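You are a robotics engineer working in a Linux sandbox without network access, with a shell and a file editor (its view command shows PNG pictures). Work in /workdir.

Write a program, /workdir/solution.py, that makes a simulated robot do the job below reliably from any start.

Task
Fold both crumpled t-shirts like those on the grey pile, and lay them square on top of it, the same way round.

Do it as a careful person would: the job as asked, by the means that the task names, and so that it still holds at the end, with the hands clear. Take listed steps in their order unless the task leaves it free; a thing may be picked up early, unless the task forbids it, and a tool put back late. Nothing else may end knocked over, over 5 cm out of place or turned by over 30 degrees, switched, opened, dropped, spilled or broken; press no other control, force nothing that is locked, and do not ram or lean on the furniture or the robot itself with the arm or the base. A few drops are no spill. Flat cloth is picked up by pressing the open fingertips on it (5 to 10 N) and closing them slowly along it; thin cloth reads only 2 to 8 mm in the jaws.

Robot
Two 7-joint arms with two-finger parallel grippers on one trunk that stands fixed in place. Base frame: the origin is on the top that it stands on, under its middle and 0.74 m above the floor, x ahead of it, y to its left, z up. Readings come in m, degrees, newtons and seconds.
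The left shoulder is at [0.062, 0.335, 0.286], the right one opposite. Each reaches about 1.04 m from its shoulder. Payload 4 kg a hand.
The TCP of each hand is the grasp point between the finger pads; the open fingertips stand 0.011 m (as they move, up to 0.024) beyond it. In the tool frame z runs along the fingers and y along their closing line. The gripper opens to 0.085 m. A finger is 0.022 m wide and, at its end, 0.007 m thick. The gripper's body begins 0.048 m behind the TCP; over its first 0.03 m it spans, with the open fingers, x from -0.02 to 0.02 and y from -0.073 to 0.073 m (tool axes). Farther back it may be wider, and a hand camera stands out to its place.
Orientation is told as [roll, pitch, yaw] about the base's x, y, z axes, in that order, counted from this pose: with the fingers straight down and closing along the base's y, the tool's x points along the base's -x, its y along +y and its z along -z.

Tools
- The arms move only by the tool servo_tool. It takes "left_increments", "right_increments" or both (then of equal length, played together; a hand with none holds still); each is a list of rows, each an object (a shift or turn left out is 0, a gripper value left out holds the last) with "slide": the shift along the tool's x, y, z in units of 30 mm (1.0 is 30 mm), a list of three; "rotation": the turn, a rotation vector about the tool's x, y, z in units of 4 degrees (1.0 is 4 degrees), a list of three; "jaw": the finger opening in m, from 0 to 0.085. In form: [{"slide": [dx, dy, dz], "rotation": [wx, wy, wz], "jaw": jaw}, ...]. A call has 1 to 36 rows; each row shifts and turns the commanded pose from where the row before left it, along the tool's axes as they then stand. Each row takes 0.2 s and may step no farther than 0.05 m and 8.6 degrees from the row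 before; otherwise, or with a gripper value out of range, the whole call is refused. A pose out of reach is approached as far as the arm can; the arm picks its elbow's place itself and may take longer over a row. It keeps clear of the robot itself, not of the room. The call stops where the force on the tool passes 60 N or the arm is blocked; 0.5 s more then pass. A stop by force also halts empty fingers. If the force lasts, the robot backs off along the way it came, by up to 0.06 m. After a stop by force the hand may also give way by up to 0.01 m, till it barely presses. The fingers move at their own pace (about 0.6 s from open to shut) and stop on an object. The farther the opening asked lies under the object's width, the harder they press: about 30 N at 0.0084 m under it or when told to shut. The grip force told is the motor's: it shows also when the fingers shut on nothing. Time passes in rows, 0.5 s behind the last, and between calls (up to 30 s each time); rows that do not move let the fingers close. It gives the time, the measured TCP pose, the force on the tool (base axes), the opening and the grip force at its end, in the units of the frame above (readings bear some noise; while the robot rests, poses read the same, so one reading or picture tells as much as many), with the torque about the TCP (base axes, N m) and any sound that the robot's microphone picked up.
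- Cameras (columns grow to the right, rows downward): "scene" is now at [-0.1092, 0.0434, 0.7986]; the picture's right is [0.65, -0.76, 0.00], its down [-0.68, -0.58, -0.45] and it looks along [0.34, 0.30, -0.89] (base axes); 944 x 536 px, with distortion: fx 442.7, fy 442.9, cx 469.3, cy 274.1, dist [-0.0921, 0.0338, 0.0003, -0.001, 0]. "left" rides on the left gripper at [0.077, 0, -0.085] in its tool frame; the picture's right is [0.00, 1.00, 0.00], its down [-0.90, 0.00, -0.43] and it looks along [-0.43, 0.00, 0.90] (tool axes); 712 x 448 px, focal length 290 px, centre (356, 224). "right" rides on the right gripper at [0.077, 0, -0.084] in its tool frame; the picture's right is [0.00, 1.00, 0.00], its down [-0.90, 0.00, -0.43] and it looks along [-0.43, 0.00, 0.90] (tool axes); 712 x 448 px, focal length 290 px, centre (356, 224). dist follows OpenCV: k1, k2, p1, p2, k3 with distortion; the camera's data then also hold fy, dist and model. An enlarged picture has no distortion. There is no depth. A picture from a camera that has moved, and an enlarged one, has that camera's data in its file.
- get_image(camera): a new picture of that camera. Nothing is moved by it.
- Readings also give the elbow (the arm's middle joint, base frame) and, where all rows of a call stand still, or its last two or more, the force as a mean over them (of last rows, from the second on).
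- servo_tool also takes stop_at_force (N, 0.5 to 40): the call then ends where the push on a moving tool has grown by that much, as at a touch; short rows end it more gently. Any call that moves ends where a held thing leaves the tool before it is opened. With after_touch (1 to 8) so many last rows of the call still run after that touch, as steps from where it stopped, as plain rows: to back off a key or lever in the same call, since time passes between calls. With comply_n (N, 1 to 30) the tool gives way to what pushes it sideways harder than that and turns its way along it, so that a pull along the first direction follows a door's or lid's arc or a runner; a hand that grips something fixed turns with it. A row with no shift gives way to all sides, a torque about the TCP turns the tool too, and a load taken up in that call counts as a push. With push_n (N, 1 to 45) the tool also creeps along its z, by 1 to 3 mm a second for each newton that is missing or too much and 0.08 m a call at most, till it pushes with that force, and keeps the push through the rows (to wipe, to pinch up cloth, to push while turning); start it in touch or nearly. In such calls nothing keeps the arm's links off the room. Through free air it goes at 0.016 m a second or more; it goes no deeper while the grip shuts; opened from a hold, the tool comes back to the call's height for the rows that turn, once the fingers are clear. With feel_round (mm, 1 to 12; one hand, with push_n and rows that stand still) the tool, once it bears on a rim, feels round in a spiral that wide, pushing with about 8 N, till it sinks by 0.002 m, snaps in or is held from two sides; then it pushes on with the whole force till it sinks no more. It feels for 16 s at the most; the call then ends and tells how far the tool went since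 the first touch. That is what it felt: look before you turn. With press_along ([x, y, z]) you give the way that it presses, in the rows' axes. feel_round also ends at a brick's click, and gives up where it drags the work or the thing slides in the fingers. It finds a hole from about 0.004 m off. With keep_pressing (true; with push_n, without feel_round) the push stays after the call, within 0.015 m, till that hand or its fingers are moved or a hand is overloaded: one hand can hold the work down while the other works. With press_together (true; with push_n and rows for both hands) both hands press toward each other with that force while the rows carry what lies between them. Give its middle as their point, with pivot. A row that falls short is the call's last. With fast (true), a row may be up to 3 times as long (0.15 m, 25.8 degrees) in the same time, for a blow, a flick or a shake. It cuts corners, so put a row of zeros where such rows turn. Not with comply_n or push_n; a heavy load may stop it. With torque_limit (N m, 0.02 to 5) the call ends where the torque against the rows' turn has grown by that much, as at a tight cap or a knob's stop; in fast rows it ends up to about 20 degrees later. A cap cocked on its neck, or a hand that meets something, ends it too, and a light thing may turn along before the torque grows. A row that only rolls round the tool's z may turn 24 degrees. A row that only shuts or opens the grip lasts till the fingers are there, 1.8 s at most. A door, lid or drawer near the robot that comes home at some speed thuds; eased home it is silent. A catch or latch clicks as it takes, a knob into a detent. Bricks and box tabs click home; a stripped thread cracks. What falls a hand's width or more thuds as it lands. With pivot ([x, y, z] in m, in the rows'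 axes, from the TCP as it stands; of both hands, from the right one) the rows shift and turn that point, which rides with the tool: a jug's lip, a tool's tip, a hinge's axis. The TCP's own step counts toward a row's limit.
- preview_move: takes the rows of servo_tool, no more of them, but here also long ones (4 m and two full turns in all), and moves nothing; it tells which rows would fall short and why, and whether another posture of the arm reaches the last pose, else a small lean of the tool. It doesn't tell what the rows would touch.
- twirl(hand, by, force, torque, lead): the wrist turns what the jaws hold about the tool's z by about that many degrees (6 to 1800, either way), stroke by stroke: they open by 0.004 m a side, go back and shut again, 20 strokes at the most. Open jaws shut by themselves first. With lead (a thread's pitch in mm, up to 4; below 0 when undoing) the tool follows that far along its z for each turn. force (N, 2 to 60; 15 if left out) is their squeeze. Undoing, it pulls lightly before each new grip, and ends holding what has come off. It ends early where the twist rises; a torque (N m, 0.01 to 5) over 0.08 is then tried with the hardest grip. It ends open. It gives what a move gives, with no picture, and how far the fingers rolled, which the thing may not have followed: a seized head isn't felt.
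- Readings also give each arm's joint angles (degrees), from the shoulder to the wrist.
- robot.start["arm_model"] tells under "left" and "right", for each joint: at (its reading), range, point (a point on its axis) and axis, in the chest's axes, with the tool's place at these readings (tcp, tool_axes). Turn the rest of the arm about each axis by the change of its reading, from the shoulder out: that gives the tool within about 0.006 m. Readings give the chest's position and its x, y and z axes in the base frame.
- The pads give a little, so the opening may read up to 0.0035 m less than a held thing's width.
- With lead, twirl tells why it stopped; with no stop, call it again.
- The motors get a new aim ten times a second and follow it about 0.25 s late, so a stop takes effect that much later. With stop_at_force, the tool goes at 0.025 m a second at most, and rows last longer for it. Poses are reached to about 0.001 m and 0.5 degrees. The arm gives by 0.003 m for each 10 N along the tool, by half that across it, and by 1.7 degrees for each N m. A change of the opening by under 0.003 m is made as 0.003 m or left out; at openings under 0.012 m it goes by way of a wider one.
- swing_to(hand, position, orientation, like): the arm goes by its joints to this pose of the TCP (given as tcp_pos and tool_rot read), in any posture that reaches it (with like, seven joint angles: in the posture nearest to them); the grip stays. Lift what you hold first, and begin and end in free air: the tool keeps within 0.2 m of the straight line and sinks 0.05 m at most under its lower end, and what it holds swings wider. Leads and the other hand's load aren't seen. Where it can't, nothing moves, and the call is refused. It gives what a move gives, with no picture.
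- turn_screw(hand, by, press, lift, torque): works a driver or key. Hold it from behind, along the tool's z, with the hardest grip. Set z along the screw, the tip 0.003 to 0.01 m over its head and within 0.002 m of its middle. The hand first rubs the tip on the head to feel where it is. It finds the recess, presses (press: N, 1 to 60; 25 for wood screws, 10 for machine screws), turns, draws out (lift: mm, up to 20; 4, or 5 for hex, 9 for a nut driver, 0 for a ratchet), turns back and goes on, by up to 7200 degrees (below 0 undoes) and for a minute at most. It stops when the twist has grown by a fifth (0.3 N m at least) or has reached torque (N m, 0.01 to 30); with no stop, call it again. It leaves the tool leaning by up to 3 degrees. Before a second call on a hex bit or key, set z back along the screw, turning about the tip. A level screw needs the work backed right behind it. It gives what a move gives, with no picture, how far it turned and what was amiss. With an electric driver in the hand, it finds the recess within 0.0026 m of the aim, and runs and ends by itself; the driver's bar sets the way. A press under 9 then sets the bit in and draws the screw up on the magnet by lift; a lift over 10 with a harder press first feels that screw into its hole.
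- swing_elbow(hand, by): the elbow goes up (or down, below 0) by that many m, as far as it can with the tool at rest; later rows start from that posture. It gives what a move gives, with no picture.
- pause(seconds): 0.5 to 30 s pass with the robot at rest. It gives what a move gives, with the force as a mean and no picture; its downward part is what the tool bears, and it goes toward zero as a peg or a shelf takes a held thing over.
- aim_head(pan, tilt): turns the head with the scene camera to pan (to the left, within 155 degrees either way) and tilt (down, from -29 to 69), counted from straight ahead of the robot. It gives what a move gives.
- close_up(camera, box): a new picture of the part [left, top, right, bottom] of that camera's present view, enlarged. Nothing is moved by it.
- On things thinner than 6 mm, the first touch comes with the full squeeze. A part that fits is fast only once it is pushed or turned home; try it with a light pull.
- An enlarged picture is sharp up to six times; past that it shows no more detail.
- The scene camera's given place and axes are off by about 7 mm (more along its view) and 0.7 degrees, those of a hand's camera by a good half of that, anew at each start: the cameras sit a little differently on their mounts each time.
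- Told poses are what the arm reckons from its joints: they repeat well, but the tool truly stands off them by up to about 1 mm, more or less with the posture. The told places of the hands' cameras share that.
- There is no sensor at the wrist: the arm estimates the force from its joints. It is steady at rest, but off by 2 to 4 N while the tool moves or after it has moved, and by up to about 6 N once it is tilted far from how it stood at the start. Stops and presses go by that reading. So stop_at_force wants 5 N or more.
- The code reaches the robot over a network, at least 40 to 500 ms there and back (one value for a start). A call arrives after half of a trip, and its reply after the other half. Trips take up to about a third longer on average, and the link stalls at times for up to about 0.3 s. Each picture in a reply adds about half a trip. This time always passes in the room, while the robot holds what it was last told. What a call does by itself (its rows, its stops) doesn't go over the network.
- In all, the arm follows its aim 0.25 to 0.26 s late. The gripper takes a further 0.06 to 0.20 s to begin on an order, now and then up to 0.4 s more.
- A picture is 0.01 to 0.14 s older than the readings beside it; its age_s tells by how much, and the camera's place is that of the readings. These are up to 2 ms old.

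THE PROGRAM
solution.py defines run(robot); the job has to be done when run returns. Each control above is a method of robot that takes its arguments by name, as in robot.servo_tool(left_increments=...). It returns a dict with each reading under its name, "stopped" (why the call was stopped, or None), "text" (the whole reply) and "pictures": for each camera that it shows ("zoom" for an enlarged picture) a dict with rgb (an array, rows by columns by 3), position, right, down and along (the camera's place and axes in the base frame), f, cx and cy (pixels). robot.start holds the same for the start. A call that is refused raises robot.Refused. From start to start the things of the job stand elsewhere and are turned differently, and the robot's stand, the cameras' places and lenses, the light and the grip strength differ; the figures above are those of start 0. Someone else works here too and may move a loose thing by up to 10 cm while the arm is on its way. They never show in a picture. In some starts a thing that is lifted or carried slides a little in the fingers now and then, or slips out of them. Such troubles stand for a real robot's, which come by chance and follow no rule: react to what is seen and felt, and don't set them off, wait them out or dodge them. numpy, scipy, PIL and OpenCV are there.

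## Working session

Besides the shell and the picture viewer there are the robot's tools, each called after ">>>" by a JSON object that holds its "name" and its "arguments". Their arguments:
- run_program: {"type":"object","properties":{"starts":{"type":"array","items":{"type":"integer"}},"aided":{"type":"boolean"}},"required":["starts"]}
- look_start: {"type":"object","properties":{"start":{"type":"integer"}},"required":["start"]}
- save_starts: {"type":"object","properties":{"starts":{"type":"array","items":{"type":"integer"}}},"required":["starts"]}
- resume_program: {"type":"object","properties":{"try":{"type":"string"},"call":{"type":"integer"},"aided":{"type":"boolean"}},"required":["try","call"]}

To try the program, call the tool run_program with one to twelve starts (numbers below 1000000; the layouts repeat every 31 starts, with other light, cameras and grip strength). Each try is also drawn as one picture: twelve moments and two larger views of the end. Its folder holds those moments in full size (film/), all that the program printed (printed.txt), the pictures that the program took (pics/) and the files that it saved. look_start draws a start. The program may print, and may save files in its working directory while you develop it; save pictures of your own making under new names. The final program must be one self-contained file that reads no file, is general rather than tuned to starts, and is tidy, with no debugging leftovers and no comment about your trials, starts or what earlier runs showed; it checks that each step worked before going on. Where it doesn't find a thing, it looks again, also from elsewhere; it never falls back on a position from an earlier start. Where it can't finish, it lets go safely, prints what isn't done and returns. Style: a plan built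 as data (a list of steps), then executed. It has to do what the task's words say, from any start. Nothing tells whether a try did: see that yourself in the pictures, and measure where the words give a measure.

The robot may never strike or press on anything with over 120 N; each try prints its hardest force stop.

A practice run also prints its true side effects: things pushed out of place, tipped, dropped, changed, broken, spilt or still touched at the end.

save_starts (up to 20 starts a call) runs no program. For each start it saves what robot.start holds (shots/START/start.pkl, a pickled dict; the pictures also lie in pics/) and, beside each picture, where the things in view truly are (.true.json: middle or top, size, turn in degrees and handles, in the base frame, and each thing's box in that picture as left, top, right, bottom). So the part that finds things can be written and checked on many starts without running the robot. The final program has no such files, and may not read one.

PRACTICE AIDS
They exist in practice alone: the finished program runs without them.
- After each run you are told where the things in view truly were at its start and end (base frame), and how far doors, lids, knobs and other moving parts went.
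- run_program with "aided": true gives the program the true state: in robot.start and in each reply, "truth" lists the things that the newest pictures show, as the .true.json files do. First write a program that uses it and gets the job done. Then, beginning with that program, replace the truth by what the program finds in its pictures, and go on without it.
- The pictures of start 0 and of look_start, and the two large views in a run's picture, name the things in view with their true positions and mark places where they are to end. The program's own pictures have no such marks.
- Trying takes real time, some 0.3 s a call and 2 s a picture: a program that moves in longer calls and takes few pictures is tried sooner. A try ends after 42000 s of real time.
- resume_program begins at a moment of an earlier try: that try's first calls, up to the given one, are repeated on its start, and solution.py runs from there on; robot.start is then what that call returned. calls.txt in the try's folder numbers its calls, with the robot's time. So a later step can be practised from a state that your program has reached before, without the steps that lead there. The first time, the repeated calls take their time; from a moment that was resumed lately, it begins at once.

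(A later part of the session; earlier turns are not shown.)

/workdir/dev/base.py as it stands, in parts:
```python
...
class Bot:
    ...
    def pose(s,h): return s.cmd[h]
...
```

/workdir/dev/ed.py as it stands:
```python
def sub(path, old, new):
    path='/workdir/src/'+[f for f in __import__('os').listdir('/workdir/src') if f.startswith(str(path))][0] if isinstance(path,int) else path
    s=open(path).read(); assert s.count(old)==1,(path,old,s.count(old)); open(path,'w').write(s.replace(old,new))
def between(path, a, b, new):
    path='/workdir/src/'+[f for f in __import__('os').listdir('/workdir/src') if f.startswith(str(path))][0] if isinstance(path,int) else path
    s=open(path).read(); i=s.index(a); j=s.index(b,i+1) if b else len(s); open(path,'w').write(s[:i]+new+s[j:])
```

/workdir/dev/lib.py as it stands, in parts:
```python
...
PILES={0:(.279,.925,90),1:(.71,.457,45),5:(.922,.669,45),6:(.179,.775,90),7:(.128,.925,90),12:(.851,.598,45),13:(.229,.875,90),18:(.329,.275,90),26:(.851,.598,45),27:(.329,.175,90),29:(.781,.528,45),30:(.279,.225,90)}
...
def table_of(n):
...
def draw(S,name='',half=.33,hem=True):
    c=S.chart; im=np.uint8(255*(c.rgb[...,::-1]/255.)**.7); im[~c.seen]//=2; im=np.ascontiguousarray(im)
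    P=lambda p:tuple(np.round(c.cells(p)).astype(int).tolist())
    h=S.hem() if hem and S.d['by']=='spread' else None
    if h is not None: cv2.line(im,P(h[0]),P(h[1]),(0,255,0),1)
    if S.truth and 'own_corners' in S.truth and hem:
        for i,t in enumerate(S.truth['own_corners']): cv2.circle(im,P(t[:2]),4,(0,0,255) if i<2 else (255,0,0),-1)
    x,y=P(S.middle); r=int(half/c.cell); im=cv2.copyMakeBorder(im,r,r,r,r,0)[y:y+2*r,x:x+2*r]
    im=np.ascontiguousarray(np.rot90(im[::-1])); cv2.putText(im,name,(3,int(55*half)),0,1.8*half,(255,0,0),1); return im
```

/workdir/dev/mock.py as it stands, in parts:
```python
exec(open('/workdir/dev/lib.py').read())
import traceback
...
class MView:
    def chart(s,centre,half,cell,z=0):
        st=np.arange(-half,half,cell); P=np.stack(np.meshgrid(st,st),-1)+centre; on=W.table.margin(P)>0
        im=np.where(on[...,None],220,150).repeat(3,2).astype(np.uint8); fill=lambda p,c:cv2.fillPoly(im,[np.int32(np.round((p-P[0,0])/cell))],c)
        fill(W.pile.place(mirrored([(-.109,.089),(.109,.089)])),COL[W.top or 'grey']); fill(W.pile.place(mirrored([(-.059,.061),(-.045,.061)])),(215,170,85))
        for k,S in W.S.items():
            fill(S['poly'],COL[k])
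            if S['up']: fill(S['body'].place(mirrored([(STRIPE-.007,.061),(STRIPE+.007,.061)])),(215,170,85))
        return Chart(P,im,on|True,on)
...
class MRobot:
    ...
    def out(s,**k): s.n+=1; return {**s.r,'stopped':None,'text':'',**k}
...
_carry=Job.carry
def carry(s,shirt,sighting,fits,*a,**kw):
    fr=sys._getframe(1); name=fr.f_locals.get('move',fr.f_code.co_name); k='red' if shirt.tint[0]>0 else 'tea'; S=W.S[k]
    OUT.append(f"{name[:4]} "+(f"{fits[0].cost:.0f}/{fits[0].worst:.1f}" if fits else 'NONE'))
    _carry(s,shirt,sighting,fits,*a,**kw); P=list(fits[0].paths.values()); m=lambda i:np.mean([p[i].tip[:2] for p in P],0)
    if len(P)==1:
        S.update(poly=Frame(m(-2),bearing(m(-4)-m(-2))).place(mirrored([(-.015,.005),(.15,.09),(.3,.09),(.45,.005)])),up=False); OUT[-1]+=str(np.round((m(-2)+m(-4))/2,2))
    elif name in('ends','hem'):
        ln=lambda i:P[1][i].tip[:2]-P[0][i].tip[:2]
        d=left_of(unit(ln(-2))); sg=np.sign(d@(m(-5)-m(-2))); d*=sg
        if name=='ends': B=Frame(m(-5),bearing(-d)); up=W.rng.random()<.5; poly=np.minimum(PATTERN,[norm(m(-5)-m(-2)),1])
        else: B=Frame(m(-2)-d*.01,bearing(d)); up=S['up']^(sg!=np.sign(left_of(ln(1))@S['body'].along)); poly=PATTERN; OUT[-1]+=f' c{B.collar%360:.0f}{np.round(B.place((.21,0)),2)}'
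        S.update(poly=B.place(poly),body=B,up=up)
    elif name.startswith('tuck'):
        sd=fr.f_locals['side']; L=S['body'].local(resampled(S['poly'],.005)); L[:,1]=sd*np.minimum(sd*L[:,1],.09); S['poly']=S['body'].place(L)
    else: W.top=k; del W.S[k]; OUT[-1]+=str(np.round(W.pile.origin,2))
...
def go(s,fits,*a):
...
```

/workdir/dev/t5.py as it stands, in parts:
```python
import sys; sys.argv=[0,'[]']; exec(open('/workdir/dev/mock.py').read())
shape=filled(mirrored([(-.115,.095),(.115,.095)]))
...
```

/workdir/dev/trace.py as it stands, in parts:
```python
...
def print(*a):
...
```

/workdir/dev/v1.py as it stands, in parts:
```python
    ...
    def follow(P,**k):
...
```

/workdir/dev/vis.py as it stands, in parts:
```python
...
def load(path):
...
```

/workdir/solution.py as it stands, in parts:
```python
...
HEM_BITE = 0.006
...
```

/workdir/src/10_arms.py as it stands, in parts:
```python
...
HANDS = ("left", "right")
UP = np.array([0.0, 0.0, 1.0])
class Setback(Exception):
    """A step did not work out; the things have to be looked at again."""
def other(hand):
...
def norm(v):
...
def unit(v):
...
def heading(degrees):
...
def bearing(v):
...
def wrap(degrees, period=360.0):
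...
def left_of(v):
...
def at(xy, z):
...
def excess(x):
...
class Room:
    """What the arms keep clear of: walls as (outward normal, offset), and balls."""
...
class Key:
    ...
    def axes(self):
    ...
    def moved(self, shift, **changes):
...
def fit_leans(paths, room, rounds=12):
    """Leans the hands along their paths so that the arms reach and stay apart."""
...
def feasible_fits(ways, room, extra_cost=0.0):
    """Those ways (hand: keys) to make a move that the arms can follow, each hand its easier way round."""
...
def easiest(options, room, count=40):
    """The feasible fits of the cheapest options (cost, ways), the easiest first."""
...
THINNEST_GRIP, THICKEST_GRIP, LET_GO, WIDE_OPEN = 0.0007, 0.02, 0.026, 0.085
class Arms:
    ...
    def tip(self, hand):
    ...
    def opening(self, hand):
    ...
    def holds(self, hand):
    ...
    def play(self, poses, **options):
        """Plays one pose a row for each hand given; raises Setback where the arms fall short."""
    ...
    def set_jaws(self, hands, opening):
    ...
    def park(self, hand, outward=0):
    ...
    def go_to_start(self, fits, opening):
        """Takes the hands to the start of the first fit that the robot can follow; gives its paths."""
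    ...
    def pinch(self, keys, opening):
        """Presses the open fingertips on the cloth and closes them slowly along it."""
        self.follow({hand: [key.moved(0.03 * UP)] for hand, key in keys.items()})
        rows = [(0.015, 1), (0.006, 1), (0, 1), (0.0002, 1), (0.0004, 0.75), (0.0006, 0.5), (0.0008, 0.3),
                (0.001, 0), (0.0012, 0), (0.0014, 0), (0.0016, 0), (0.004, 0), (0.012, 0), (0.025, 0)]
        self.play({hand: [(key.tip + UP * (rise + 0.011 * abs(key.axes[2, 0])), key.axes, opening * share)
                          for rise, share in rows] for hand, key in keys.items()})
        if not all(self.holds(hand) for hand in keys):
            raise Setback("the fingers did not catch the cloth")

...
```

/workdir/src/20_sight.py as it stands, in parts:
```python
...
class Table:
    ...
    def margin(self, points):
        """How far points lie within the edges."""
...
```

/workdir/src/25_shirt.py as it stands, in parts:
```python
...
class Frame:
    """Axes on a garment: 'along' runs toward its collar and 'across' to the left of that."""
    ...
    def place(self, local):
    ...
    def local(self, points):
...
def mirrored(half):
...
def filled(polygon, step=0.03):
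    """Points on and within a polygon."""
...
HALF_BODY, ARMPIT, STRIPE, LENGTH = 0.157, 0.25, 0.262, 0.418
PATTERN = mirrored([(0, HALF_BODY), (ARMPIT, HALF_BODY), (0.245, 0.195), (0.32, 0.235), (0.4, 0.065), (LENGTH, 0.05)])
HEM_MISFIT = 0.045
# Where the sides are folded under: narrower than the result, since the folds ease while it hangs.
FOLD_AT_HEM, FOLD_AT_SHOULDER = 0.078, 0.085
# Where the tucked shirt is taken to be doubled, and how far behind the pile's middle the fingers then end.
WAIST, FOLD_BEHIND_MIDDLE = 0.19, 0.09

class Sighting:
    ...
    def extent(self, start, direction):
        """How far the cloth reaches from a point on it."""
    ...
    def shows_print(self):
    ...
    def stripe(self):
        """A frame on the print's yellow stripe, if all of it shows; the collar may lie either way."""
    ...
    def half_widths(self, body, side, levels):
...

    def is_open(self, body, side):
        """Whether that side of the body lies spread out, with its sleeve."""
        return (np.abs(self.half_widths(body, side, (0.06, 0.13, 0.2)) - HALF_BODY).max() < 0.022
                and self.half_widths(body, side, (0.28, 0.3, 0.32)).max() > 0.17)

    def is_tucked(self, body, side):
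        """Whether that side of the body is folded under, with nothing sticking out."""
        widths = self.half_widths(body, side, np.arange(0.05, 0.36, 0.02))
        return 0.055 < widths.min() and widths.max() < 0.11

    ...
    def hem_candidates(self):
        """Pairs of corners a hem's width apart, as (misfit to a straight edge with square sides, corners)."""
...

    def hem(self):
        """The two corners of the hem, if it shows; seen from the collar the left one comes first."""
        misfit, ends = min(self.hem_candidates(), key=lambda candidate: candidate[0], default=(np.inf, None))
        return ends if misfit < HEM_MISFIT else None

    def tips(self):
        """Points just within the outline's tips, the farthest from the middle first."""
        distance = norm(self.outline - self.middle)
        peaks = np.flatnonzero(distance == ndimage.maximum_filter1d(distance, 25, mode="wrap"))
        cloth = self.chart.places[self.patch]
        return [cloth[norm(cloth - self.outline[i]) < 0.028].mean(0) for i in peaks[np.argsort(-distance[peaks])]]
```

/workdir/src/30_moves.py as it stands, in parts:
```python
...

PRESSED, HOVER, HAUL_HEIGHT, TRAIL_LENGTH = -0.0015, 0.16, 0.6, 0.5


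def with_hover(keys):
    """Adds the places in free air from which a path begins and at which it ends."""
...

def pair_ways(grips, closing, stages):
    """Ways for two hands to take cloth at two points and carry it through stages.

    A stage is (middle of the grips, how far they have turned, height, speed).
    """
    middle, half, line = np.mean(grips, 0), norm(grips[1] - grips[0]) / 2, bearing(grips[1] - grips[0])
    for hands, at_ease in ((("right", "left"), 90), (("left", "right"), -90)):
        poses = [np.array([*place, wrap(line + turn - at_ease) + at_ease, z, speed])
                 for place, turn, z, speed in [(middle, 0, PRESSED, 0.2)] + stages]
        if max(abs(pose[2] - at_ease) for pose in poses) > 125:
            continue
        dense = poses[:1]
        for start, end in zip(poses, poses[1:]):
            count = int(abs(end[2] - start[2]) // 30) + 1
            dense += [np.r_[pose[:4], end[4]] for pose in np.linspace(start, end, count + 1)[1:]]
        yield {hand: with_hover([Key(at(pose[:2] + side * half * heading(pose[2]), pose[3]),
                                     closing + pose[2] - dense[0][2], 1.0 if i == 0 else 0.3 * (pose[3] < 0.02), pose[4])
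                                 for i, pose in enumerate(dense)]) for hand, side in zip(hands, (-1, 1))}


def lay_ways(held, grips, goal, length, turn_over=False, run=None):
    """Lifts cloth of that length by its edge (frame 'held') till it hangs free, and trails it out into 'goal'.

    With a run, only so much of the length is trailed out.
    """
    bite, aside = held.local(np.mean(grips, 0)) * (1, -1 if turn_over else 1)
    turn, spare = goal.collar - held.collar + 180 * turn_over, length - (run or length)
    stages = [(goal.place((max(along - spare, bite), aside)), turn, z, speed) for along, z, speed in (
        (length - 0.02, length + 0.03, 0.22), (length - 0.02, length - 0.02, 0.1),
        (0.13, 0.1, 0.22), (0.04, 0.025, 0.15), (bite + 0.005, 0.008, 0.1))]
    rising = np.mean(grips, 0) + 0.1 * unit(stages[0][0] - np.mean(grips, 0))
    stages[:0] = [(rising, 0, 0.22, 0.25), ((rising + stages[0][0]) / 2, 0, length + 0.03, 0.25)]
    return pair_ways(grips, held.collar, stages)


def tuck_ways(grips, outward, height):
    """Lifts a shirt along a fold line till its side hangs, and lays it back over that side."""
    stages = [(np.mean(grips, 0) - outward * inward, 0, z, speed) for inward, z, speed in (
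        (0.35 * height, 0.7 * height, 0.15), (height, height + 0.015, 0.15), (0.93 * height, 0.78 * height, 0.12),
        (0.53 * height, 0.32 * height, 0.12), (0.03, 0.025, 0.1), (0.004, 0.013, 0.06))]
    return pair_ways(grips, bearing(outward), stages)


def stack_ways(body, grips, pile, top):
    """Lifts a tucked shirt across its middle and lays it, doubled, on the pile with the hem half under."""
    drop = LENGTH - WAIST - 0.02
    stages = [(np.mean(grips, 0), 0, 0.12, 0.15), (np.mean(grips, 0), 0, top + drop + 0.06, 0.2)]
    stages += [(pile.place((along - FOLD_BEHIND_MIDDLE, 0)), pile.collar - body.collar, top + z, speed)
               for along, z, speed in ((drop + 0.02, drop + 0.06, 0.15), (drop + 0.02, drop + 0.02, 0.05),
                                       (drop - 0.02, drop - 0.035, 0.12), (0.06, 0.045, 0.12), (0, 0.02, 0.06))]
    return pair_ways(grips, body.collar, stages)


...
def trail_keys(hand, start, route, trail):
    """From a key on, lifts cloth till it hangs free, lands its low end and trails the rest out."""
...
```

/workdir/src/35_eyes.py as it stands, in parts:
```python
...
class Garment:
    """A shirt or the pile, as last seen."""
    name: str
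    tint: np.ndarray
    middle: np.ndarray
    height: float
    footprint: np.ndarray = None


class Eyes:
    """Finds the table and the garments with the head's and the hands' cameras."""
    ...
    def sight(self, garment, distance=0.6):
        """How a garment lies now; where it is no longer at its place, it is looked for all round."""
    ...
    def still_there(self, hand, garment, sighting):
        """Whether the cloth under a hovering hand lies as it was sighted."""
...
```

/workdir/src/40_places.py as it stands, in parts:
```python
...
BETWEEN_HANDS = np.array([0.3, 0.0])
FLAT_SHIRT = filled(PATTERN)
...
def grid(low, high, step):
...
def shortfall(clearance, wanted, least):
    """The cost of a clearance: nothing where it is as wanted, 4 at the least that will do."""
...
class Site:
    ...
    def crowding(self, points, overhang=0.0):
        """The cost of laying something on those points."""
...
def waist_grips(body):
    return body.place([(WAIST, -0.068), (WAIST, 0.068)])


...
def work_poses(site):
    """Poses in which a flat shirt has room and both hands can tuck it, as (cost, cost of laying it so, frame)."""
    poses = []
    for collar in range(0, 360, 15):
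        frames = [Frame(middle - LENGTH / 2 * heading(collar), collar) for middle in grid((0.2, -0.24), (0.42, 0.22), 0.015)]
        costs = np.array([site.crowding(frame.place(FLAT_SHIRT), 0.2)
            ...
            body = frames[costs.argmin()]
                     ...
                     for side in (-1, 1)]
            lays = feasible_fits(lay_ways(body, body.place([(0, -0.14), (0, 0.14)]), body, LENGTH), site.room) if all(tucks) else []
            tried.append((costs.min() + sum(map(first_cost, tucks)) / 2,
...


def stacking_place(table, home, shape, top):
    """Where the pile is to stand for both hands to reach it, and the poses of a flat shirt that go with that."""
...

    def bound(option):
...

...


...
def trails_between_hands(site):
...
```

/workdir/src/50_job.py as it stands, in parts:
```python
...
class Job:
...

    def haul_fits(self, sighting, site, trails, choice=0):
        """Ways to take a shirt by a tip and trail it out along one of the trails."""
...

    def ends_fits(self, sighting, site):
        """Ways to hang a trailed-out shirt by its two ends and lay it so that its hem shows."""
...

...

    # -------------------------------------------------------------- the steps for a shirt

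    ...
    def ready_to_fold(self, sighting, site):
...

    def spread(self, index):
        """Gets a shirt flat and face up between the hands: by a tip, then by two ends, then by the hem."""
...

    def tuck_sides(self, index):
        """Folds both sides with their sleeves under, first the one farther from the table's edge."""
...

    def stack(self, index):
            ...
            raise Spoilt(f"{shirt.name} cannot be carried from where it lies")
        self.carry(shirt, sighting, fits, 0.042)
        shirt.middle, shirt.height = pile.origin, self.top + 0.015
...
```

View /workdir/dev/a.png

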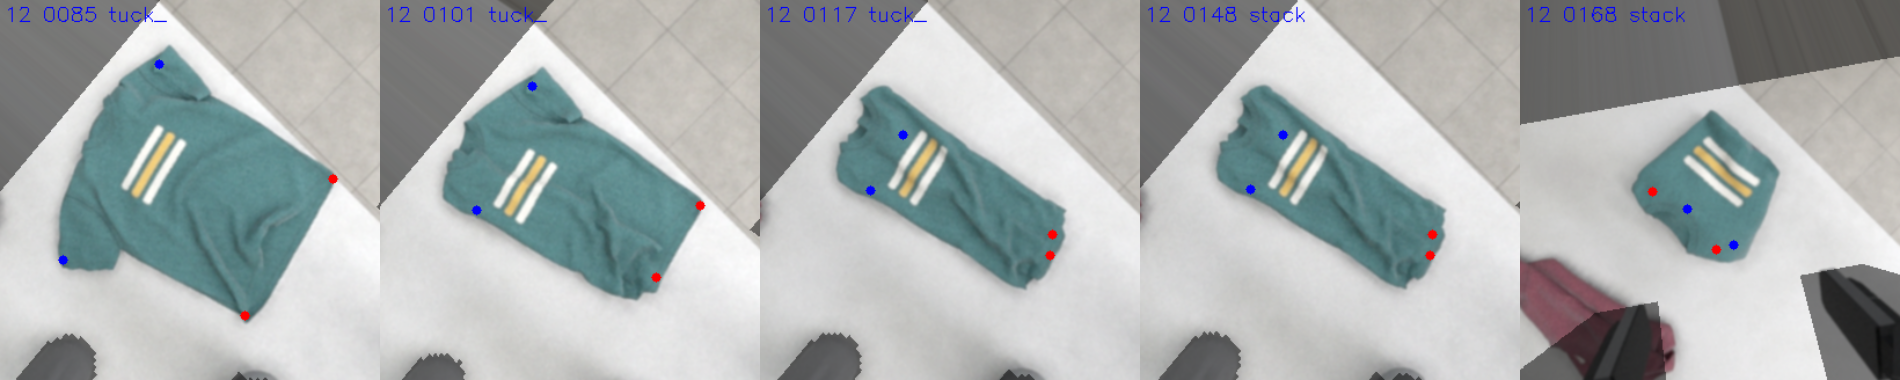

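```bash
cd /workdir && export OMP_NUM_THREADS=1 && python3 - <<'EOF'
exec(open('dev/ed.py').read())
# ---- arms
sub(10,'''        """Presses the open fingertips on the cloth and closes them slowly along it."""''',
'''        """Presses the open fingertips on the cloth and closes them slowly along it; tells whether all hold it."""''')
between(10,'''        if not all(self.holds(hand) for hand in keys):
            raise Setback("the fingers did not''',None,'''        return all(self.holds(hand) for hand in keys)

    def release(self, keys, cloth, sweep=0.012):
        """Opens the fingers a little and draws them along their closing line, away from the cloth's middle."""
        rows = [(0.0003, 0), (0.0006, 0), (0.001, 0), (0.0015, 0.3), (0.002, 0.6), (0.015, 1), (0.05, 1)]
        poses = {}
        for hand, key in keys.items():
            line = heading(key.closing)
            away = line * np.copysign(sweep, line @ (key.tip[:2] - cloth))
            poses[hand] = [(key.tip + at(away * share, rise), key.axes, LET_GO) for rise, share in rows]
        self.play(poses)
''')
# ---- shirt
sub(25,'HEM_MISFIT = 0.045\n','HEM_MISFIT = 0.025\n')
sub(25,'WAIST, FOLD_BEHIND_MIDDLE = 0.19, 0.09','WAIST, WAIST_SPREAD, FOLD_BEHIND_MIDDLE = 0.196, 0.045, 0.09')
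between(25,'    def hem(self):','    def tips(self):','''    def hem(self, laid=None):
        """The frame on the hem's middle with its half width, if it shows; 'laid' is where its corners were put."""
        def misfit(candidate):
            as_laid = laid is not None and norm(candidate[1][:, None] - laid).min(1).max() < 0.06
            return candidate[0] - 0.03 * as_laid

        best = min(self.hem_candidates(), key=misfit, default=None)
        if best is None or misfit(best) > HEM_MISFIT:
            return None
        right, left = best[1]
        return Frame((right + left) / 2, bearing(left - right) - 90), norm(left - right) / 2

''')
between(25,'    def is_open(','    def is_tucked(','''    def is_open(self, body, side):
        """Whether that side of the body lies spread out."""
        return np.abs(self.half_widths(body, side, (0.06, 0.13, 0.2)) - HALF_BODY).max() < 0.022

''')
open('src/25_shirt.py','a').write('''
    def end_pairs(self):
        """The two tips farthest apart; then the tip farthest aside from these, paired with each of them."""
        tips = np.array([tip for tip in self.tips() if self.table.margin(tip) > 0.015] or [self.middle])
        first, last = max(itertools.product(tips, repeat=2), key=lambda pair: norm(pair[1] - pair[0]))
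        apex = tips[np.abs((tips - first) @ left_of(last - first)).argmax()]
        ends = sorted((first, last), key=lambda end: -norm(end - apex))
        return np.array([(first, last)] + [(apex, end) for end in ends])
''')
# ---- moves
sub(30,'def pair_ways(grips, closing, stages):','def pair_ways(grips, closings, stages):')
sub(30,'for hand, side in zip(hands, (-1, 1))}','for hand, side, closing in zip(hands, (-1, 1), closings)}')
between(30,'def lay_ways(','def tuck_ways(','''def lay_ways(held, grips, goal, length, splay=0, turn_over=False, run=None):
    """Lifts cloth of that length by its edge (frame 'held') till it hangs free, and trails it out into 'goal'.

    The closing lines point inward by the splay. With a run, only so much of the length is trailed out.
    """
    bite, aside = held.local(np.mean(grips, 0)) * (1, -1 if turn_over else 1)
    turn, spare = goal.collar - held.collar + 180 * turn_over, length - (run or length)
    stages = [(goal.place((max(along - spare, bite), aside)), turn, z, speed) for along, z, speed in (
        (length + 0.02, length + 0.06, 0.22), (length + 0.02, length + 0.02, 0.1),
        (length - 0.05, length - 0.04, 0.15), (0.12, 0.11, 0.22), (0.04, 0.03, 0.15), (bite, 0.008, 0.1))]
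    rising = np.mean(grips, 0) + 0.1 * unit(stages[0][0] - np.mean(grips, 0))
    stages[:0] = [(rising, 0, 0.22, 0.25), ((rising + stages[0][0]) / 2, 0, length + 0.06, 0.25)]
    return pair_ways(grips, held.collar - splay * np.sign(held.local(grips)[:, 1]), stages)


def hem_ways(held, half, goal, turn_over=False):
    """Hangs a shirt by the corners of its hem and lays it flat."""
    grips = held.place([(HEM_BITE, side * (half - HEM_INSET)) for side in (-1, 1)])
    return lay_ways(held, grips, goal, LENGTH, HEM_SPLAY, turn_over)


''')
sub(30,'TRAIL_LENGTH = -0.0015, 0.16, 0.6, 0.5\n','TRAIL_LENGTH = -0.0015, 0.16, 0.6, 0.5\nHEM_BITE, HEM_INSET, HEM_SPLAY, HEM_OPENING = 0.022, 0.022, 45, 0.04\nTUCK_PULL = 0.0\n')
sub(30,'(0.03, 0.025, 0.1), (0.004, 0.013, 0.06))]\n    return pair_ways(grips, bearing(outward), stages)','(0.03, 0.025, 0.1), (0.004 - TUCK_PULL, 0.013, 0.06))]\n    return pair_ways(grips, [bearing(outward)] * 2, stages)')
sub(30,'pair_ways(grips, body.collar, stages)','pair_ways(grips, [body.collar] * 2, stages)')
# ---- places
sub(40,'[(WAIST, -0.068), (WAIST, 0.068)]','[(WAIST, -WAIST_SPREAD), (WAIST, WAIST_SPREAD)]')
sub(40,'lay_ways(body, body.place([(0, -0.14), (0, 0.14)]), body, LENGTH)','hem_ways(body, HALF_BODY, body)')
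sub(40,'def stacking_place(','''def side_on(collar):
    """The cost of a flat shirt's not lying side-on to the robot, where it is easiest to turn over."""
    return min((wrap(collar - 90, 180) / 14) ** 2, 12)


def resting_poses(site):
    """Poses side-on to the robot in which a flat shirt has room and its hem lies on the table, as (cost, frame)."""
    def cost(frame):
        return (site.crowding(frame.place(FLAT_SHIRT), 0.2) + (norm(frame.place((0.15, 0)) - BETWEEN_HANDS) / 0.2) ** 2
                + shortfall(site.table.margin(frame.place(PATTERN[[0, -1]])).min(), 0.04, 0.005))

    frames = [min((Frame(middle - LENGTH / 2 * heading(collar), collar) for middle in grid((0.2, y), (0.42, y + 0.15), 0.02)), key=cost)
              for collar in range(0, 360, 15) if abs(wrap(collar - 90, 180)) <= 45 for y in (-0.24, -0.08, 0.08)]
    return [(cost(frame), frame) for frame in frames]


def stacking_place(''')
# ---- eyes
sub(35,'    footprint: np.ndarray = None\n','    footprint: np.ndarray = None\n    let_go_at: np.ndarray = None\n    moves: list = field(default_factory=list)\n')
# ---- job
between(50,'    def carry(','    def haul_fits(','''    def carry(self, shirt, sighting, fits, opening, sweep=0.012):
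        """Pinches the shirt, takes it along the first of the fits that will do, and lets it go."""
        arms = self.arms
        paths = arms.go_to_start(fits, opening)
        if not all(self.eyes.still_there(hand, shirt, sighting) for hand in paths):
            raise Setback(f"{shirt.name} has been moved")
        self.in_hand = shirt
        if not arms.pinch({hand: keys[1] for hand, keys in paths.items()}, opening):
            self.put_down({hand: [keys[1].moved(0.012 * UP), keys[0]] for hand, keys in paths.items()}, 0)
            raise Setback("the fingers did not catch the cloth")
        shirt.middle = np.mean([keys[i].tip[:2] for keys in paths.values() for i in (-2, -5)], 0)
        self.put_down({hand: keys[2:] for hand, keys in paths.items()}, sweep)

    def put_down(self, paths, sweep):
        """Takes the shirt in hand along the paths and lets go of it before their last key."""
        shirt = self.in_hand
        self.arms.follow({hand: keys[:-1] for hand, keys in paths.items()})
        self.arms.release({hand: keys[-2] for hand, keys in paths.items()}, shirt.middle, sweep)
        self.in_hand, shirt.let_go_at = None, np.array([keys[-2].tip[:2] for keys in paths.values()])
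        self.arms.follow({hand: keys[-1:] for hand, keys in paths.items()})

    def let_go(self):
        """Frees the hands wherever they are; a shirt that hangs from one is laid on the table first."""
        arms = self.arms
        holding = [hand for hand in HANDS if self.in_hand and arms.holds(hand) and arms.tip(hand)[2] > 0.06][:1]
        empty = [hand for hand in HANDS if hand not in holding]
        arms.set_jaws([hand for hand in empty if arms.opening(hand) < LET_GO], LET_GO)
        arms.follow({hand: [arms.key(hand).moved(excess(HOVER - arms.tip(hand)[2]) * UP)] for hand in HANDS})
        for hand in empty:
            arms.park(hand)
        for hand in holding:
            site, start = self.site(self.in_hand), arms.key(hand)
            hauls = sorted(site.hauls(hand, start.tip[:2], trails_between_hands(site)), key=lambda haul: haul[0])
            fits = [fit_leans({hand: with_hover([start] + trail_keys(hand, start, route, trail))[1:]}, site.room)
                    for _, route, trail in hauls[:10]]
            self.in_hand.middle = BETWEEN_HANDS
            self.in_hand.moves.append("haul")
            self.put_down({hand: min(fits, key=lambda fit: fit.cost).paths[hand][1:]}, 0.012)
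        self.in_hand = None

''')
between(50,'    def ends_fits(','    # -------------------------------------------------------------- the steps for a shirt','''    def ends_fits(self, grips, site):
        """Ways to hang a shirt by two of its ends and lay it so that more of its corners show."""
        half, length = norm(grips[1] - grips[0]) / 2, 0.34
        held = Frame(grips.mean(0), wrap(bearing(grips[1] - grips[0]) + 90, 180))
        options = []
        for run in (length, 0.28, 0.22):
            shape = filled(mirrored([(0, half), (0.1, half), (0.12, HALF_BODY), (run - 0.02, HALF_BODY)]))
            for end, collar in itertools.product(grid((0.08, -0.2), (0.3, 0.3), 0.025), range(-60, 61, 15)):
                goal = Frame(end, collar)
                cost = (site.crowding(goal.place(shape)) + 25 * (length - run) + (collar / 45) ** 2
                        + (norm(goal.place((0.15, 0)) - BETWEEN_HANDS) / 0.15) ** 2)
                options.append((cost, lay_ways(held, grips, goal, length, run=run)))
        return easiest(options, site.room)

    def hem_fits(self, sighting, hem, site):
        """Ways to hang a shirt by its hem and lay it flat: face up where it is known which side that is."""
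        held, half = hem
        face_up = sighting.stripe() is not None
        face_down = not sighting.shows_print() and sighting.extent(held.place((0.1, 0)), held.along) > 0.26
        poses = self.work_poses + [(cost + (20 if face_up or face_down else 6), body) for cost, body in resting_poses(site)]
        options = []
        for (cost, body), turn_over in itertools.product(poses, (False, True)):
            right, wrong = (face_down, face_up) if turn_over else (face_up, face_down)
            options.append((cost + 40 * wrong + side_on(body.collar) * (not right), hem_ways(held, half, body, turn_over)))
        return easiest(options, site.room, 60)

''')
between(50,'    def spread(','    def tuck_sides(','''    def next_spreading(self, shirt, sighting, site):
        """The move that brings a shirt nearer to lying flat: by its hem, else by two ends, else by one tip."""
        done = shirt.moves
        hem = sighting.hem(shirt.let_go_at if done[-1:] == ["hem"] else None)
        if hem and done[-5:] != ["hem"] * 5 and (fits := self.hem_fits(sighting, hem, site)):
            return "hem", fits
        pairs = sighting.end_pairs()
        for grips in [] if done[-3:] == ["ends"] * 3 else pairs[:1] if done[-1:] in ([], ["haul"]) else pairs[1:]:
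            if norm(grips[1] - grips[0]) > (0.34 if done[-1:] in ([], ["haul"]) else 0.24) and (fits := self.ends_fits(grips, site)):
                return "ends", fits
        return "haul", self.haul_fits(sighting, site, trails_between_hands(site), done.count("haul") % 3)

    def spread(self, index):
        """Gets a shirt flat and face up between the hands."""
        shirt = self.shirts[index]
        for _ in range(12):
            sighting, site = self.eyes.sight(shirt), self.site(shirt)
            if self.ready_to_fold(sighting, site):
                return
            move, fits = self.next_spreading(shirt, sighting, site)
            shirt.moves.append(move)
            self.carry(shirt, sighting, fits, *((HEM_OPENING, 0.035) if move == "hem" else (0.035,)))
        raise Setback(f"{shirt.name} does not come to lie flat")

''')
sub(50,'self.carry(shirt, sighting, fits, 0.042)','self.carry(shirt, sighting, fits, 0.055)')
sub(50,'tries=4','tries=6')
sub('dev/mock.py','def chart(s,centre,half,cell,z=0):','def chart(s,centre,half,cell,z=0,covered=None):')
sub('dev/mock.py',"if name=='ends': B=Frame(m(-5),bearing(-d)); up=W.rng.random()<.5; poly=np.minimum(PATTERN,[norm(m(-5)-m(-2)),1])","if name=='ends': B=Frame(m(-5)+.03*d,bearing(-d)); up=W.rng.random()<.5; poly=np.minimum(PATTERN,[norm(m(-5)-m(-2))+.03,1])")
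sub('dev/mock.py',"        S.update(poly=B.place(poly),body=B,up=up)","        S.update(poly=B.place(poly),body=B,up=up,hid=name=='ends')")
sub('dev/mock.py',"if S['up']: fill","if S['up'] and not S.get('hid'): fill")
sub('dev/lib.py',"if h is not None: cv2.line(im,P(h[0]),P(h[1]),(0,255,0),1)","if h: cv2.line(im,P(h[0].place((0,-h[1]))),P(h[0].place((0,h[1]))),(0,255,0),1)")
EOF
(python3 dev/mock.py 23,1,6 > /tmp/m1 2>&1 &  python3 dev/mock.py 0,5,7 > /tmp/m2 2>&1; wait); cat /tmp/m1 /tmp/m2
```

```text
Still running in the background as job /tmp/bash_jobs.1000/13a2315e72ae (pid 5116).
```

```bash
cat /tmp/m1 /tmp/m2 | cut -c1-900; top -bn1 | head -12
```

```text
23 186s 272 set_ 7/0.7[ 0.2 -0.6] | haul 3/0.5[0.29 0.04] | ends 2/0.2 | hem 11/0.5 c270[0.32 0.07] | hem 24/0.3 c90[ 0.32 -0.09] | hem 19/0.8 c90[0.29 0.1 ] | tuck 2/0.3 | tuck 0/0.2 | tow l0/0.0 | stac 11/0.6[0.38 0.5 ] | haul 7/0.8[ 0.33 -0.  ] | ends 2/0.1 | pus l1/0.4 END
0 210s 316 set_ 8/0.9[0.01 0.75] | haul 4/0.9[ 0.3  -0.01] | ends 4/0.4 | hem 14/0.6 c75[0.26 0.03] | hem 24/0.3 c285[ 0.26 -0.03] | hem 25/0.5 c315[0.27 0.07] | ends 3/0.3 | tuck 1/0.2 | tuck 0/0.1 | tow l0/0.0 | stac 13/0.5[0.33 0.5 ] | haul 12/0.9[0.35 0.08] | ends 3/0.4 | pus l2/0.5 | pus l3/0.5 END
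5 119s 127 set_ 7/0.7[0.38 0.66] | haul 3/0.2[0.29 0.08] | ends 3/0.4 | hem 11/0.5 c270[0.32 0.09] | hem 24/0.5 c75[0.35 0.19] | tuck 0/0.1 | tuck 0/0.0 | tow NONE | ! the arms find no way to  FAIL
7 15s 20 ! there is no room to fold FAIL
top - 10:50:03 up  5:03,  0 users,  load average: 1.02, 1.21, 0.76
Tasks: 84 total, 2 running, 82 sleep, 0 d-sleep, 0 stopped, 0 zombie
%Cpu(s): 48.8 us,  2.4 sy,  0.0 ni, 48.8 id,  0.0 wa,  0.0 hi,  0.0 si,  0.0 st 
MiB Mem :   3984.7 total,   3471.5 free,    435.9 used,    301.3 buff/cache     
MiB Swap:      0.0 total,      0.0 free,      0.0 used.   3548.9 avail Mem 

  PID USER      PR  NI    VIRT    RES    SHR S  %CPU  %MEM     TIME+ COMMAND
 5120 agent     20   0  512516 139004  50964 R  99.2   3.4   9:41.42 python3.13
    1 root      10 -10   66244  13536   9960 S   0.0   0.3   1:02.48 process_a+
    2 root      20   0       0      0      0 S   0.0   0.0   0:00.00 kthreadd
    3 root      20   0       0      0      0 S   0.0   0.0   0:00.00 pool_work+
    4 root       0 -20       0      0      0 I   0.0   0.0   0:00.00 kworker/R+
```

```bash
cd /workdir && export OMP_NUM_THREADS=1 && kill -- -$(cat /tmp/bash_jobs.1000/13a2315e72ae/pid); sed -i 's/^    _carry(s,shirt,sighting,fits,\*a,\*\*kw); /    assert len(shirt.moves)<8\n&/' dev/mock.py
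cat > dev/t8.py <<'EOF'
exec(open('/workdir/dev/lib.py').read())
shape=filled(mirrored([(-.112,.093),(.112,.093)]))
for n in eval(sys.argv[1]):
    t=time.time(); T=table_of(n); home=Frame(np.array(PILES[n][:2]),PILES[n][2]+90)
    try: P,W=stacking_place(T,home,shape,.065)
    except Setback as e: print(n,e); continue
    print(n,'%.0fs'%(time.time()-t),P.origin,[(round(float(c),1),b.collar,np.round(b.place((.21,0)),2).tolist()) for c,b in W],flush=True)
EOF
(timeout 400 python3 dev/mock.py 1 | cut -c1-500 &  python3 dev/t8.py 23,0,1,13,6,5; wait)
```

```text
23 92s [0.38 0.47] [(12.6, 90, [0.29, 0.09]), (12.4, 75, [0.28, 0.05])]
0 89s [0.33 0.5 ] [(14.3, 90, [0.28, 0.11]), (14.3, 75, [0.28, 0.06]), (19.3, 60, [0.28, -0.07])]
1 58s [0.631 0.376] [(12.9, 90, [0.29, 0.12])]
13 58s [0.32 0.5 ] [(15.6, 90, [0.28, 0.11]), (22.6, 60, [0.25, -0.06])]
6 6s [0.3 0.5] [(21.3, 90, [0.26, 0.12])]
5 51s [0.631 0.376] [(12.9, 90, [0.29, 0.12]), (17.3, 75, [0.35, 0.18])]Traceback (most recent call last):
  File "/workdir/dev/mock.py", line 72, in <module>
    for n in eval(sys.argv[1]):
             ~~~~^^^^^^^^^^^^^
TypeError: 'int' object is not iterable
```

```bash
cd /workdir && export OMP_NUM_THREADS=1 && cat > dev/t9.py <<'EOF'
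exec(open('/workdir/dev/lib.py').read())
for n,P in ((23,Frame(np.array([.38,.47]),180)),(1,Frame(np.array([.631,.376]),135))):
  T=table_of(n)
  for WAIST_SPREAD in (.045,.055):
    o=[]
    for c in range(30,331,30):
        B=Frame(np.array([.3,.05])-.2*heading(c),c)
        f=feasible_fits(stack_ways(B,waist_grips(B),P,.065),Room(T.walls))
        if f:
            k={h:p[-2] for h,p in f[0].paths.items()}; k1={h:p[1] for h,p in f[0].paths.items()}
            o.append(f"{c}:{f[0].cost:.0f}/{f[0].worst:.1f} "+''.join(h[0]+('i' if k[h].axes[:,0]@(k[other(h)].tip-k[h].tip)>0 else 'o')+f"{norm(k1[h].lean):.0f},{norm(k[h].lean):.0f} " for h in HANDS))
    print(n,WAIST_SPREAD,'| '.join(o))
s=pickle.load(open('shots/0/start.pkl','rb')); print([j['range'] for j in s['arm_model']['left']['joints']] if 'joints' in s['arm_model']['left'] else s['arm_model']['left'].keys())
EOF
(timeout 400 python3 dev/mock.py 1, | cut -c1-500 &  python3 dev/t9.py; wait)
```

```text
23 0.045 60:13/0.6 lo23,21 ri34,35 | 90:12/0.8 lo24,21 ri31,35 | 120:12/0.8 lo28,22 ri22,35 | 150:11/0.9 lo32,22 ri14,35 | 180:11/0.8 lo24,22 ri25,35 | 240:21/1.0 li8,29 ri58,39 
23 0.055 60:10/0.5 lo17,16 ri30,31 | 90:8/0.6 lo21,16 ri27,31 | 120:8/0.5 lo26,16 ri17,31 | 150:8/0.7 lo28,16 ri13,31 | 180:8/0.6 lo19,16 ri22,31 | 240:18/0.9 li7,31 ri54,36 
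1 0.045 60:12/0.6 lo22,20 ri34,38 | 90:10/0.8 lo24,20 ri31,38 | 120:11/0.8 lo28,20 ri22,38 | 150:11/0.9 lo32,20 ri14,38 
1 0.055 60:9/0.5 lo17,13 ri30,35 | 90:8/0.6 lo20,13 ri27,35 | 120:7/0.5 lo26,13 ri17,35 | 150:8/0.6 lo28,13 ri13,35 | 180:9/0.6 lo19,14 ri22,34 
dict_keys(['at', 'range', 'point', 'axis', 'slides', 'tcp', 'tool_axes'])
1 91s 118 set_ 5/0.5[0.4  0.61] | haul 2/0.2[0.29 0.04] | ends 4/0.3 | hem 14/0.7 c270[0.32 0.09] | hem 27/0.8 c315[0.31 0.05] | hem 24/0.4 c315[0.29 0.07] | hem 23/0.4 c315[0.29 0.07] | ends 4/0.2 | lan[:-2], job)
  File "/workdir/src/50_job.py", line 303, in execute
    step.action(*step.arguments)
    ~~~~~~~~~~~^^^^^^^^^^^^^^^^^
  File "/workdir/src/50_job.py", line 191, in spread
    self.carry(shirt, sighting, fits, *((HEM_OPENING, 0.035) if move == "hem" else (0.035,)))
    ~~~~~~~~~~^^^^^^^^^^^^^^^^^^^^^^^^^^^^^^^^^^^^^^^^^^^^^^^^^^^^^^^^^^^^^^^^^^^^^^^^^^^^^^^
  File "/workdir/dev/mock.py", line 50, in carry
    assert len(shirt.moves)<8
           ^^^^^^^^^^^^^^^^^^
AssertionError
 FAIL
```

```bash
cd /workdir && export OMP_NUM_THREADS=1 && python3 - <<'EOF'
exec(open('dev/ed.py').read())
between(30,'    rising = np.mean','    return pair_ways(grips, held.collar','''    stages[:0] = [(0.6 * np.mean(grips, 0) + 0.4 * HUB, 0, 0.22, 0.25), (HUB, 0, length + 0.06, 0.25)]
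''')
sub(30,'HEM_BITE, HEM_INSET','HUB = np.array([0.34, 0.0])\nHEM_BITE, HEM_INSET')
between(40,'def side_on(','def stacking_place(','''def regrip_cost(body, table):
    """The cost of taking a flat shirt up again: least with its hem on the table, side-on between the hands."""
    return (min((wrap(body.collar - 90, 180) / 14) ** 2 + (body.origin[1] / 0.12) ** 2, 12)
            + min(shortfall(table.margin(body.place(PATTERN[[0, -1]])).min(), 0.03, 0), 25))


def resting_poses(site):
    """Poses in which a flat shirt has room and can be taken up again, as (cost, frame)."""
    poses = []
    for collar, y in itertools.product(range(-120, 121, 15), (-0.24, -0.08, 0.08)):
        frames = [Frame(middle - LENGTH / 2 * heading(collar), collar) for middle in grid((0.2, y), (0.42, y + 0.15), 0.02)]
        poses.append(min(((site.crowding(frame.place(FLAT_SHIRT), 0.2), frame) for frame in frames),
                         key=lambda pose: pose[0] + regrip_cost(pose[1], site.table)))
    return poses


''')
sub(50,'side_on(body.collar)','regrip_cost(body, site.table)')
EOF
(timeout 550 python3 dev/mock.py 1,23 1| cut -c1-500 &  timeout 550 python3 dev/mock.py 0,12 | cut -c1-500; wait)
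```

```text
1 115s 231 set_ 6/0.7[0.26 0.69] | haul 2/0.2[0.29 0.04] | ends 3/0.4 | hem 13/0.5 c75[0.34 0.23] | hem 20/0.3 c75[0.35 0.19] | tuck 0/0.1 | tuck 0/0.0 | tow l0/0.0 | stac 14/0.8[0.65 0.4 ] | haul 4/0.6[0.24 0.03] | ends 5/0.3 | hem 16/0.7 c285[ 0.3  -0.11] | hem 22/0.4 c330[0.31 0.13] | hem 23/0.5 c330[0.31 0.13] | ends 4/0.5 | lan[:-2], job)
  File "/workdir/src/50_job.py", line 303, in execute
    step.action(*step.arguments)
    ~~~~~~~~~~~^^^^^^^^^^^^^^^^^
  File "/workdir/src/50_job.py", line 191, in spread
    self.carry(shirt, sighting, fits, *((HEM_OPENING, 0.035) if move == "hem" else (0.035,)))
    ~~~~~~~~~~^^^^^^^^^^^^^^^^^^^^^^^^^^^^^^^^^^^^^^^^^^^^^^^^^^^^^^^^^^^^^^^^^^^^^^^^^^^^^^^
  File "/workdir/dev/mock.py", line 50, in carry
    assert len(shirt.moves)<8
           ^^^^^^^^^^^^^^^^^^
AssertionError
 FAIL
23 119s 218 set_ 7/0.7[ 0.2 -0.6] | haul 3/0.5[0.29 0.04] | ends 3/0.2 | hem 13/0.5 c90[0.28 0.13] | tuck 4/0.7 | tuck 0/0.2 | tow l0/0.0 | stac 11/0.4[0.38 0.5 ] | haul 7/0.8[ 0.33 -0.  ] | ends 3/0.3 | pus l1/0.4 END
0 160s 239 set_ 8/0.9[0.01 0.75] | haul 4/0.9[ 0.3  -0.01] | ends 4/0.4 | hem 15/0.7 c285[ 0.3  -0.11] | hem 18/0.4 c75[0.28 0.07] | tuck 2/0.3 | tuck 0/0.2 | tow l0/0.0 | stac 13/0.6[0.33 0.5 ] | haul 12/0.9[0.35 0.08] | hem 24/0.5 c15[0.31 0.04] | ends 2/0.5 | lan[:-2], job)
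  File "/workdir/src/50_job.py", line 303, in execute
    step.action(*step.arguments)
    ~~~~~~~~~~~^^^^^^^^^^^^^^^^^
  File "/workdir/src/50_job.py", line 191, in spread
    self.carry(shirt, sighting, fits, *((HEM_OPENING, 0.035) if move == "hem" else (0.035,)))
    ~~~~~~~~~~^^^^^^^^^^^^^^^^^^^^^^^^^^^^^^^^^^^^^^^^^^^^^^^^^^^^^^^^^^^^^^^^^^^^^^^^^^^^^^^
  File "/workdir/dev/mock.py", line 50, in carry
    assert len(shirt.moves)<8
           ^^^^^^^^^^^^^^^^^^
AssertionError
 FAIL
12 105s 262 set_ 6/0.9[0.33 0.68] | haul 3/0.2[0.29 0.08] | ends 3/0.4 | hem 13/0.5 c75[0.34 0.23] | hem 20/0.3 c75[0.35 0.19] | tuck 0/0.1 | tuck 0/0.0 | tow l0/0.0 | stac 14/0.8[0.69 0.36] | haul 4/0.6[0.24 0.03] | ends 5/0.3 | hem 16/0.7 c285[ 0.3  -0.11] | hem 13/0.3 c75[0.34 0.21] | stac 15/1.0[0.69 0.36] | pus l0/0.0 END
```

```bash
cd /workdir && export OMP_NUM_THREADS=1 && cat > dev/t10.py <<'EOF'
exec(open('/workdir/dev/lib.py').read())
x=float(sys.argv[1]); out=[f'x={x}  cols y=-.2..+.2 ; each: lay+ lay- / pick+ pick-']
def c1(P):
    f=feasible_fits([P],Room()); return '%d'%min(9,f[0].cost) if f else '.'
for c in (-120,-90,-60,-30,0,45,60,75,90,105,120,150,180):
    row=f'{c:5d}'
    for y in (-.2,-.1,0,.1,.2):
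        B=Frame(np.array([x,y])-.21*heading(c),c); L={'right':'x','left':'x'}; Pk=dict(L)
        for P in hem_ways(B,HALF_BODY,B):
            s=list(P)[0]; L[s]=c1({h:k[4:] for h,k in P.items()}); Pk[s]=c1({h:k[:4] for h,k in P.items()})
        row+=f"   {L['right']}{L['left']}/{Pk['right']}{Pk['left']}"
    out.append(row)
print('\n'.join(out))
EOF
(python3 dev/t10.py .28 > /tmp/m1 & python3 dev/t10.py .35 >/tmp/m2; wait); paste /tmp/m1 /tmp/m2; python3 -c "
import pickle; s=pickle.load(open('shots/0/start.pkl','rb')); print(s['arm_model']['left']['range'])"
```

```text
x=0.28  cols y=-.2..+.2 ; each: lay+ lay- / pick+ pick-	x=0.35  cols y=-.2..+.2 ; each: lay+ lay- / pick+ pick-
 -120   ../00   .4/00   .3/10   22/11   24/.1	 -120   .6/10   .1/00   .1/10   21/11   24/.2
  -90   .5/00   .3/01   .3/02   84/6.   85/..	  -90   .3/00   .1/00   .1/0.   32/03   14/3.
  -60   85/.0   ../..   69/0.   36/12   ../..	  -60   44/01   44/11   24/0.   1./0.   79/..
  -30   5x/2x   .x/.x   .x/.x   6x/4x   2x/1x	  -30   4x/2x   .x/.x   2x/.x   1x/1x   2x/2x
    0   .x/.x   8x/.x   3x/.x   8x/.x   .x/.x	    0   3x/3x   3x/.x   1x/.x   3x/.x   3x/3x
   45   .x/.x   1x/1x   .x/.x   9x/.x   7x/.x	   45   2x/2x   0x/0x   2x/1x   2x/1x   3x/1x
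   60   ../..   36/12   69/0.   ../..   85/.0	   60   69/..   1./0.   23/0.   43/12   44/01
   75   ../..   7./5.   .3/0.   .5/1.   .6/..	   75   26/5.   24/0.   42/0.   62/00   74/00
   90   75/..   74/5.   .3/02   .3/01   ../00	   90   14/3.   32/03   .1/0.   .1/00   .3/00
  105   23/.2   32/11   .3/01   .6/02   ../00	  105   23/4.   21/01   .0/00   .1/00   .3/00
  120   24/.1   22/11   .3/00   .4/00   ../00	  120   24/.2   21/21   .1/00   .1/00   .5/00
  150   x./x0   x8/x0   x./x0   x./x0   x./x0	  150   x./x0   x6/x0   x./x0   x./x0   x./x0
  180   x./x0   x./x0   x./x0   x./x0   x./x0	  180   x./x0   x./x0   x./x0   x./x0   x./x0
[[-175.0, 175.0], [-126.0, 126.0], [-175.0, 175.0], [2.0, 145.0], [-175.0, 175.0], [-117.0, 117.0], [-175.0, 175.0]]
```

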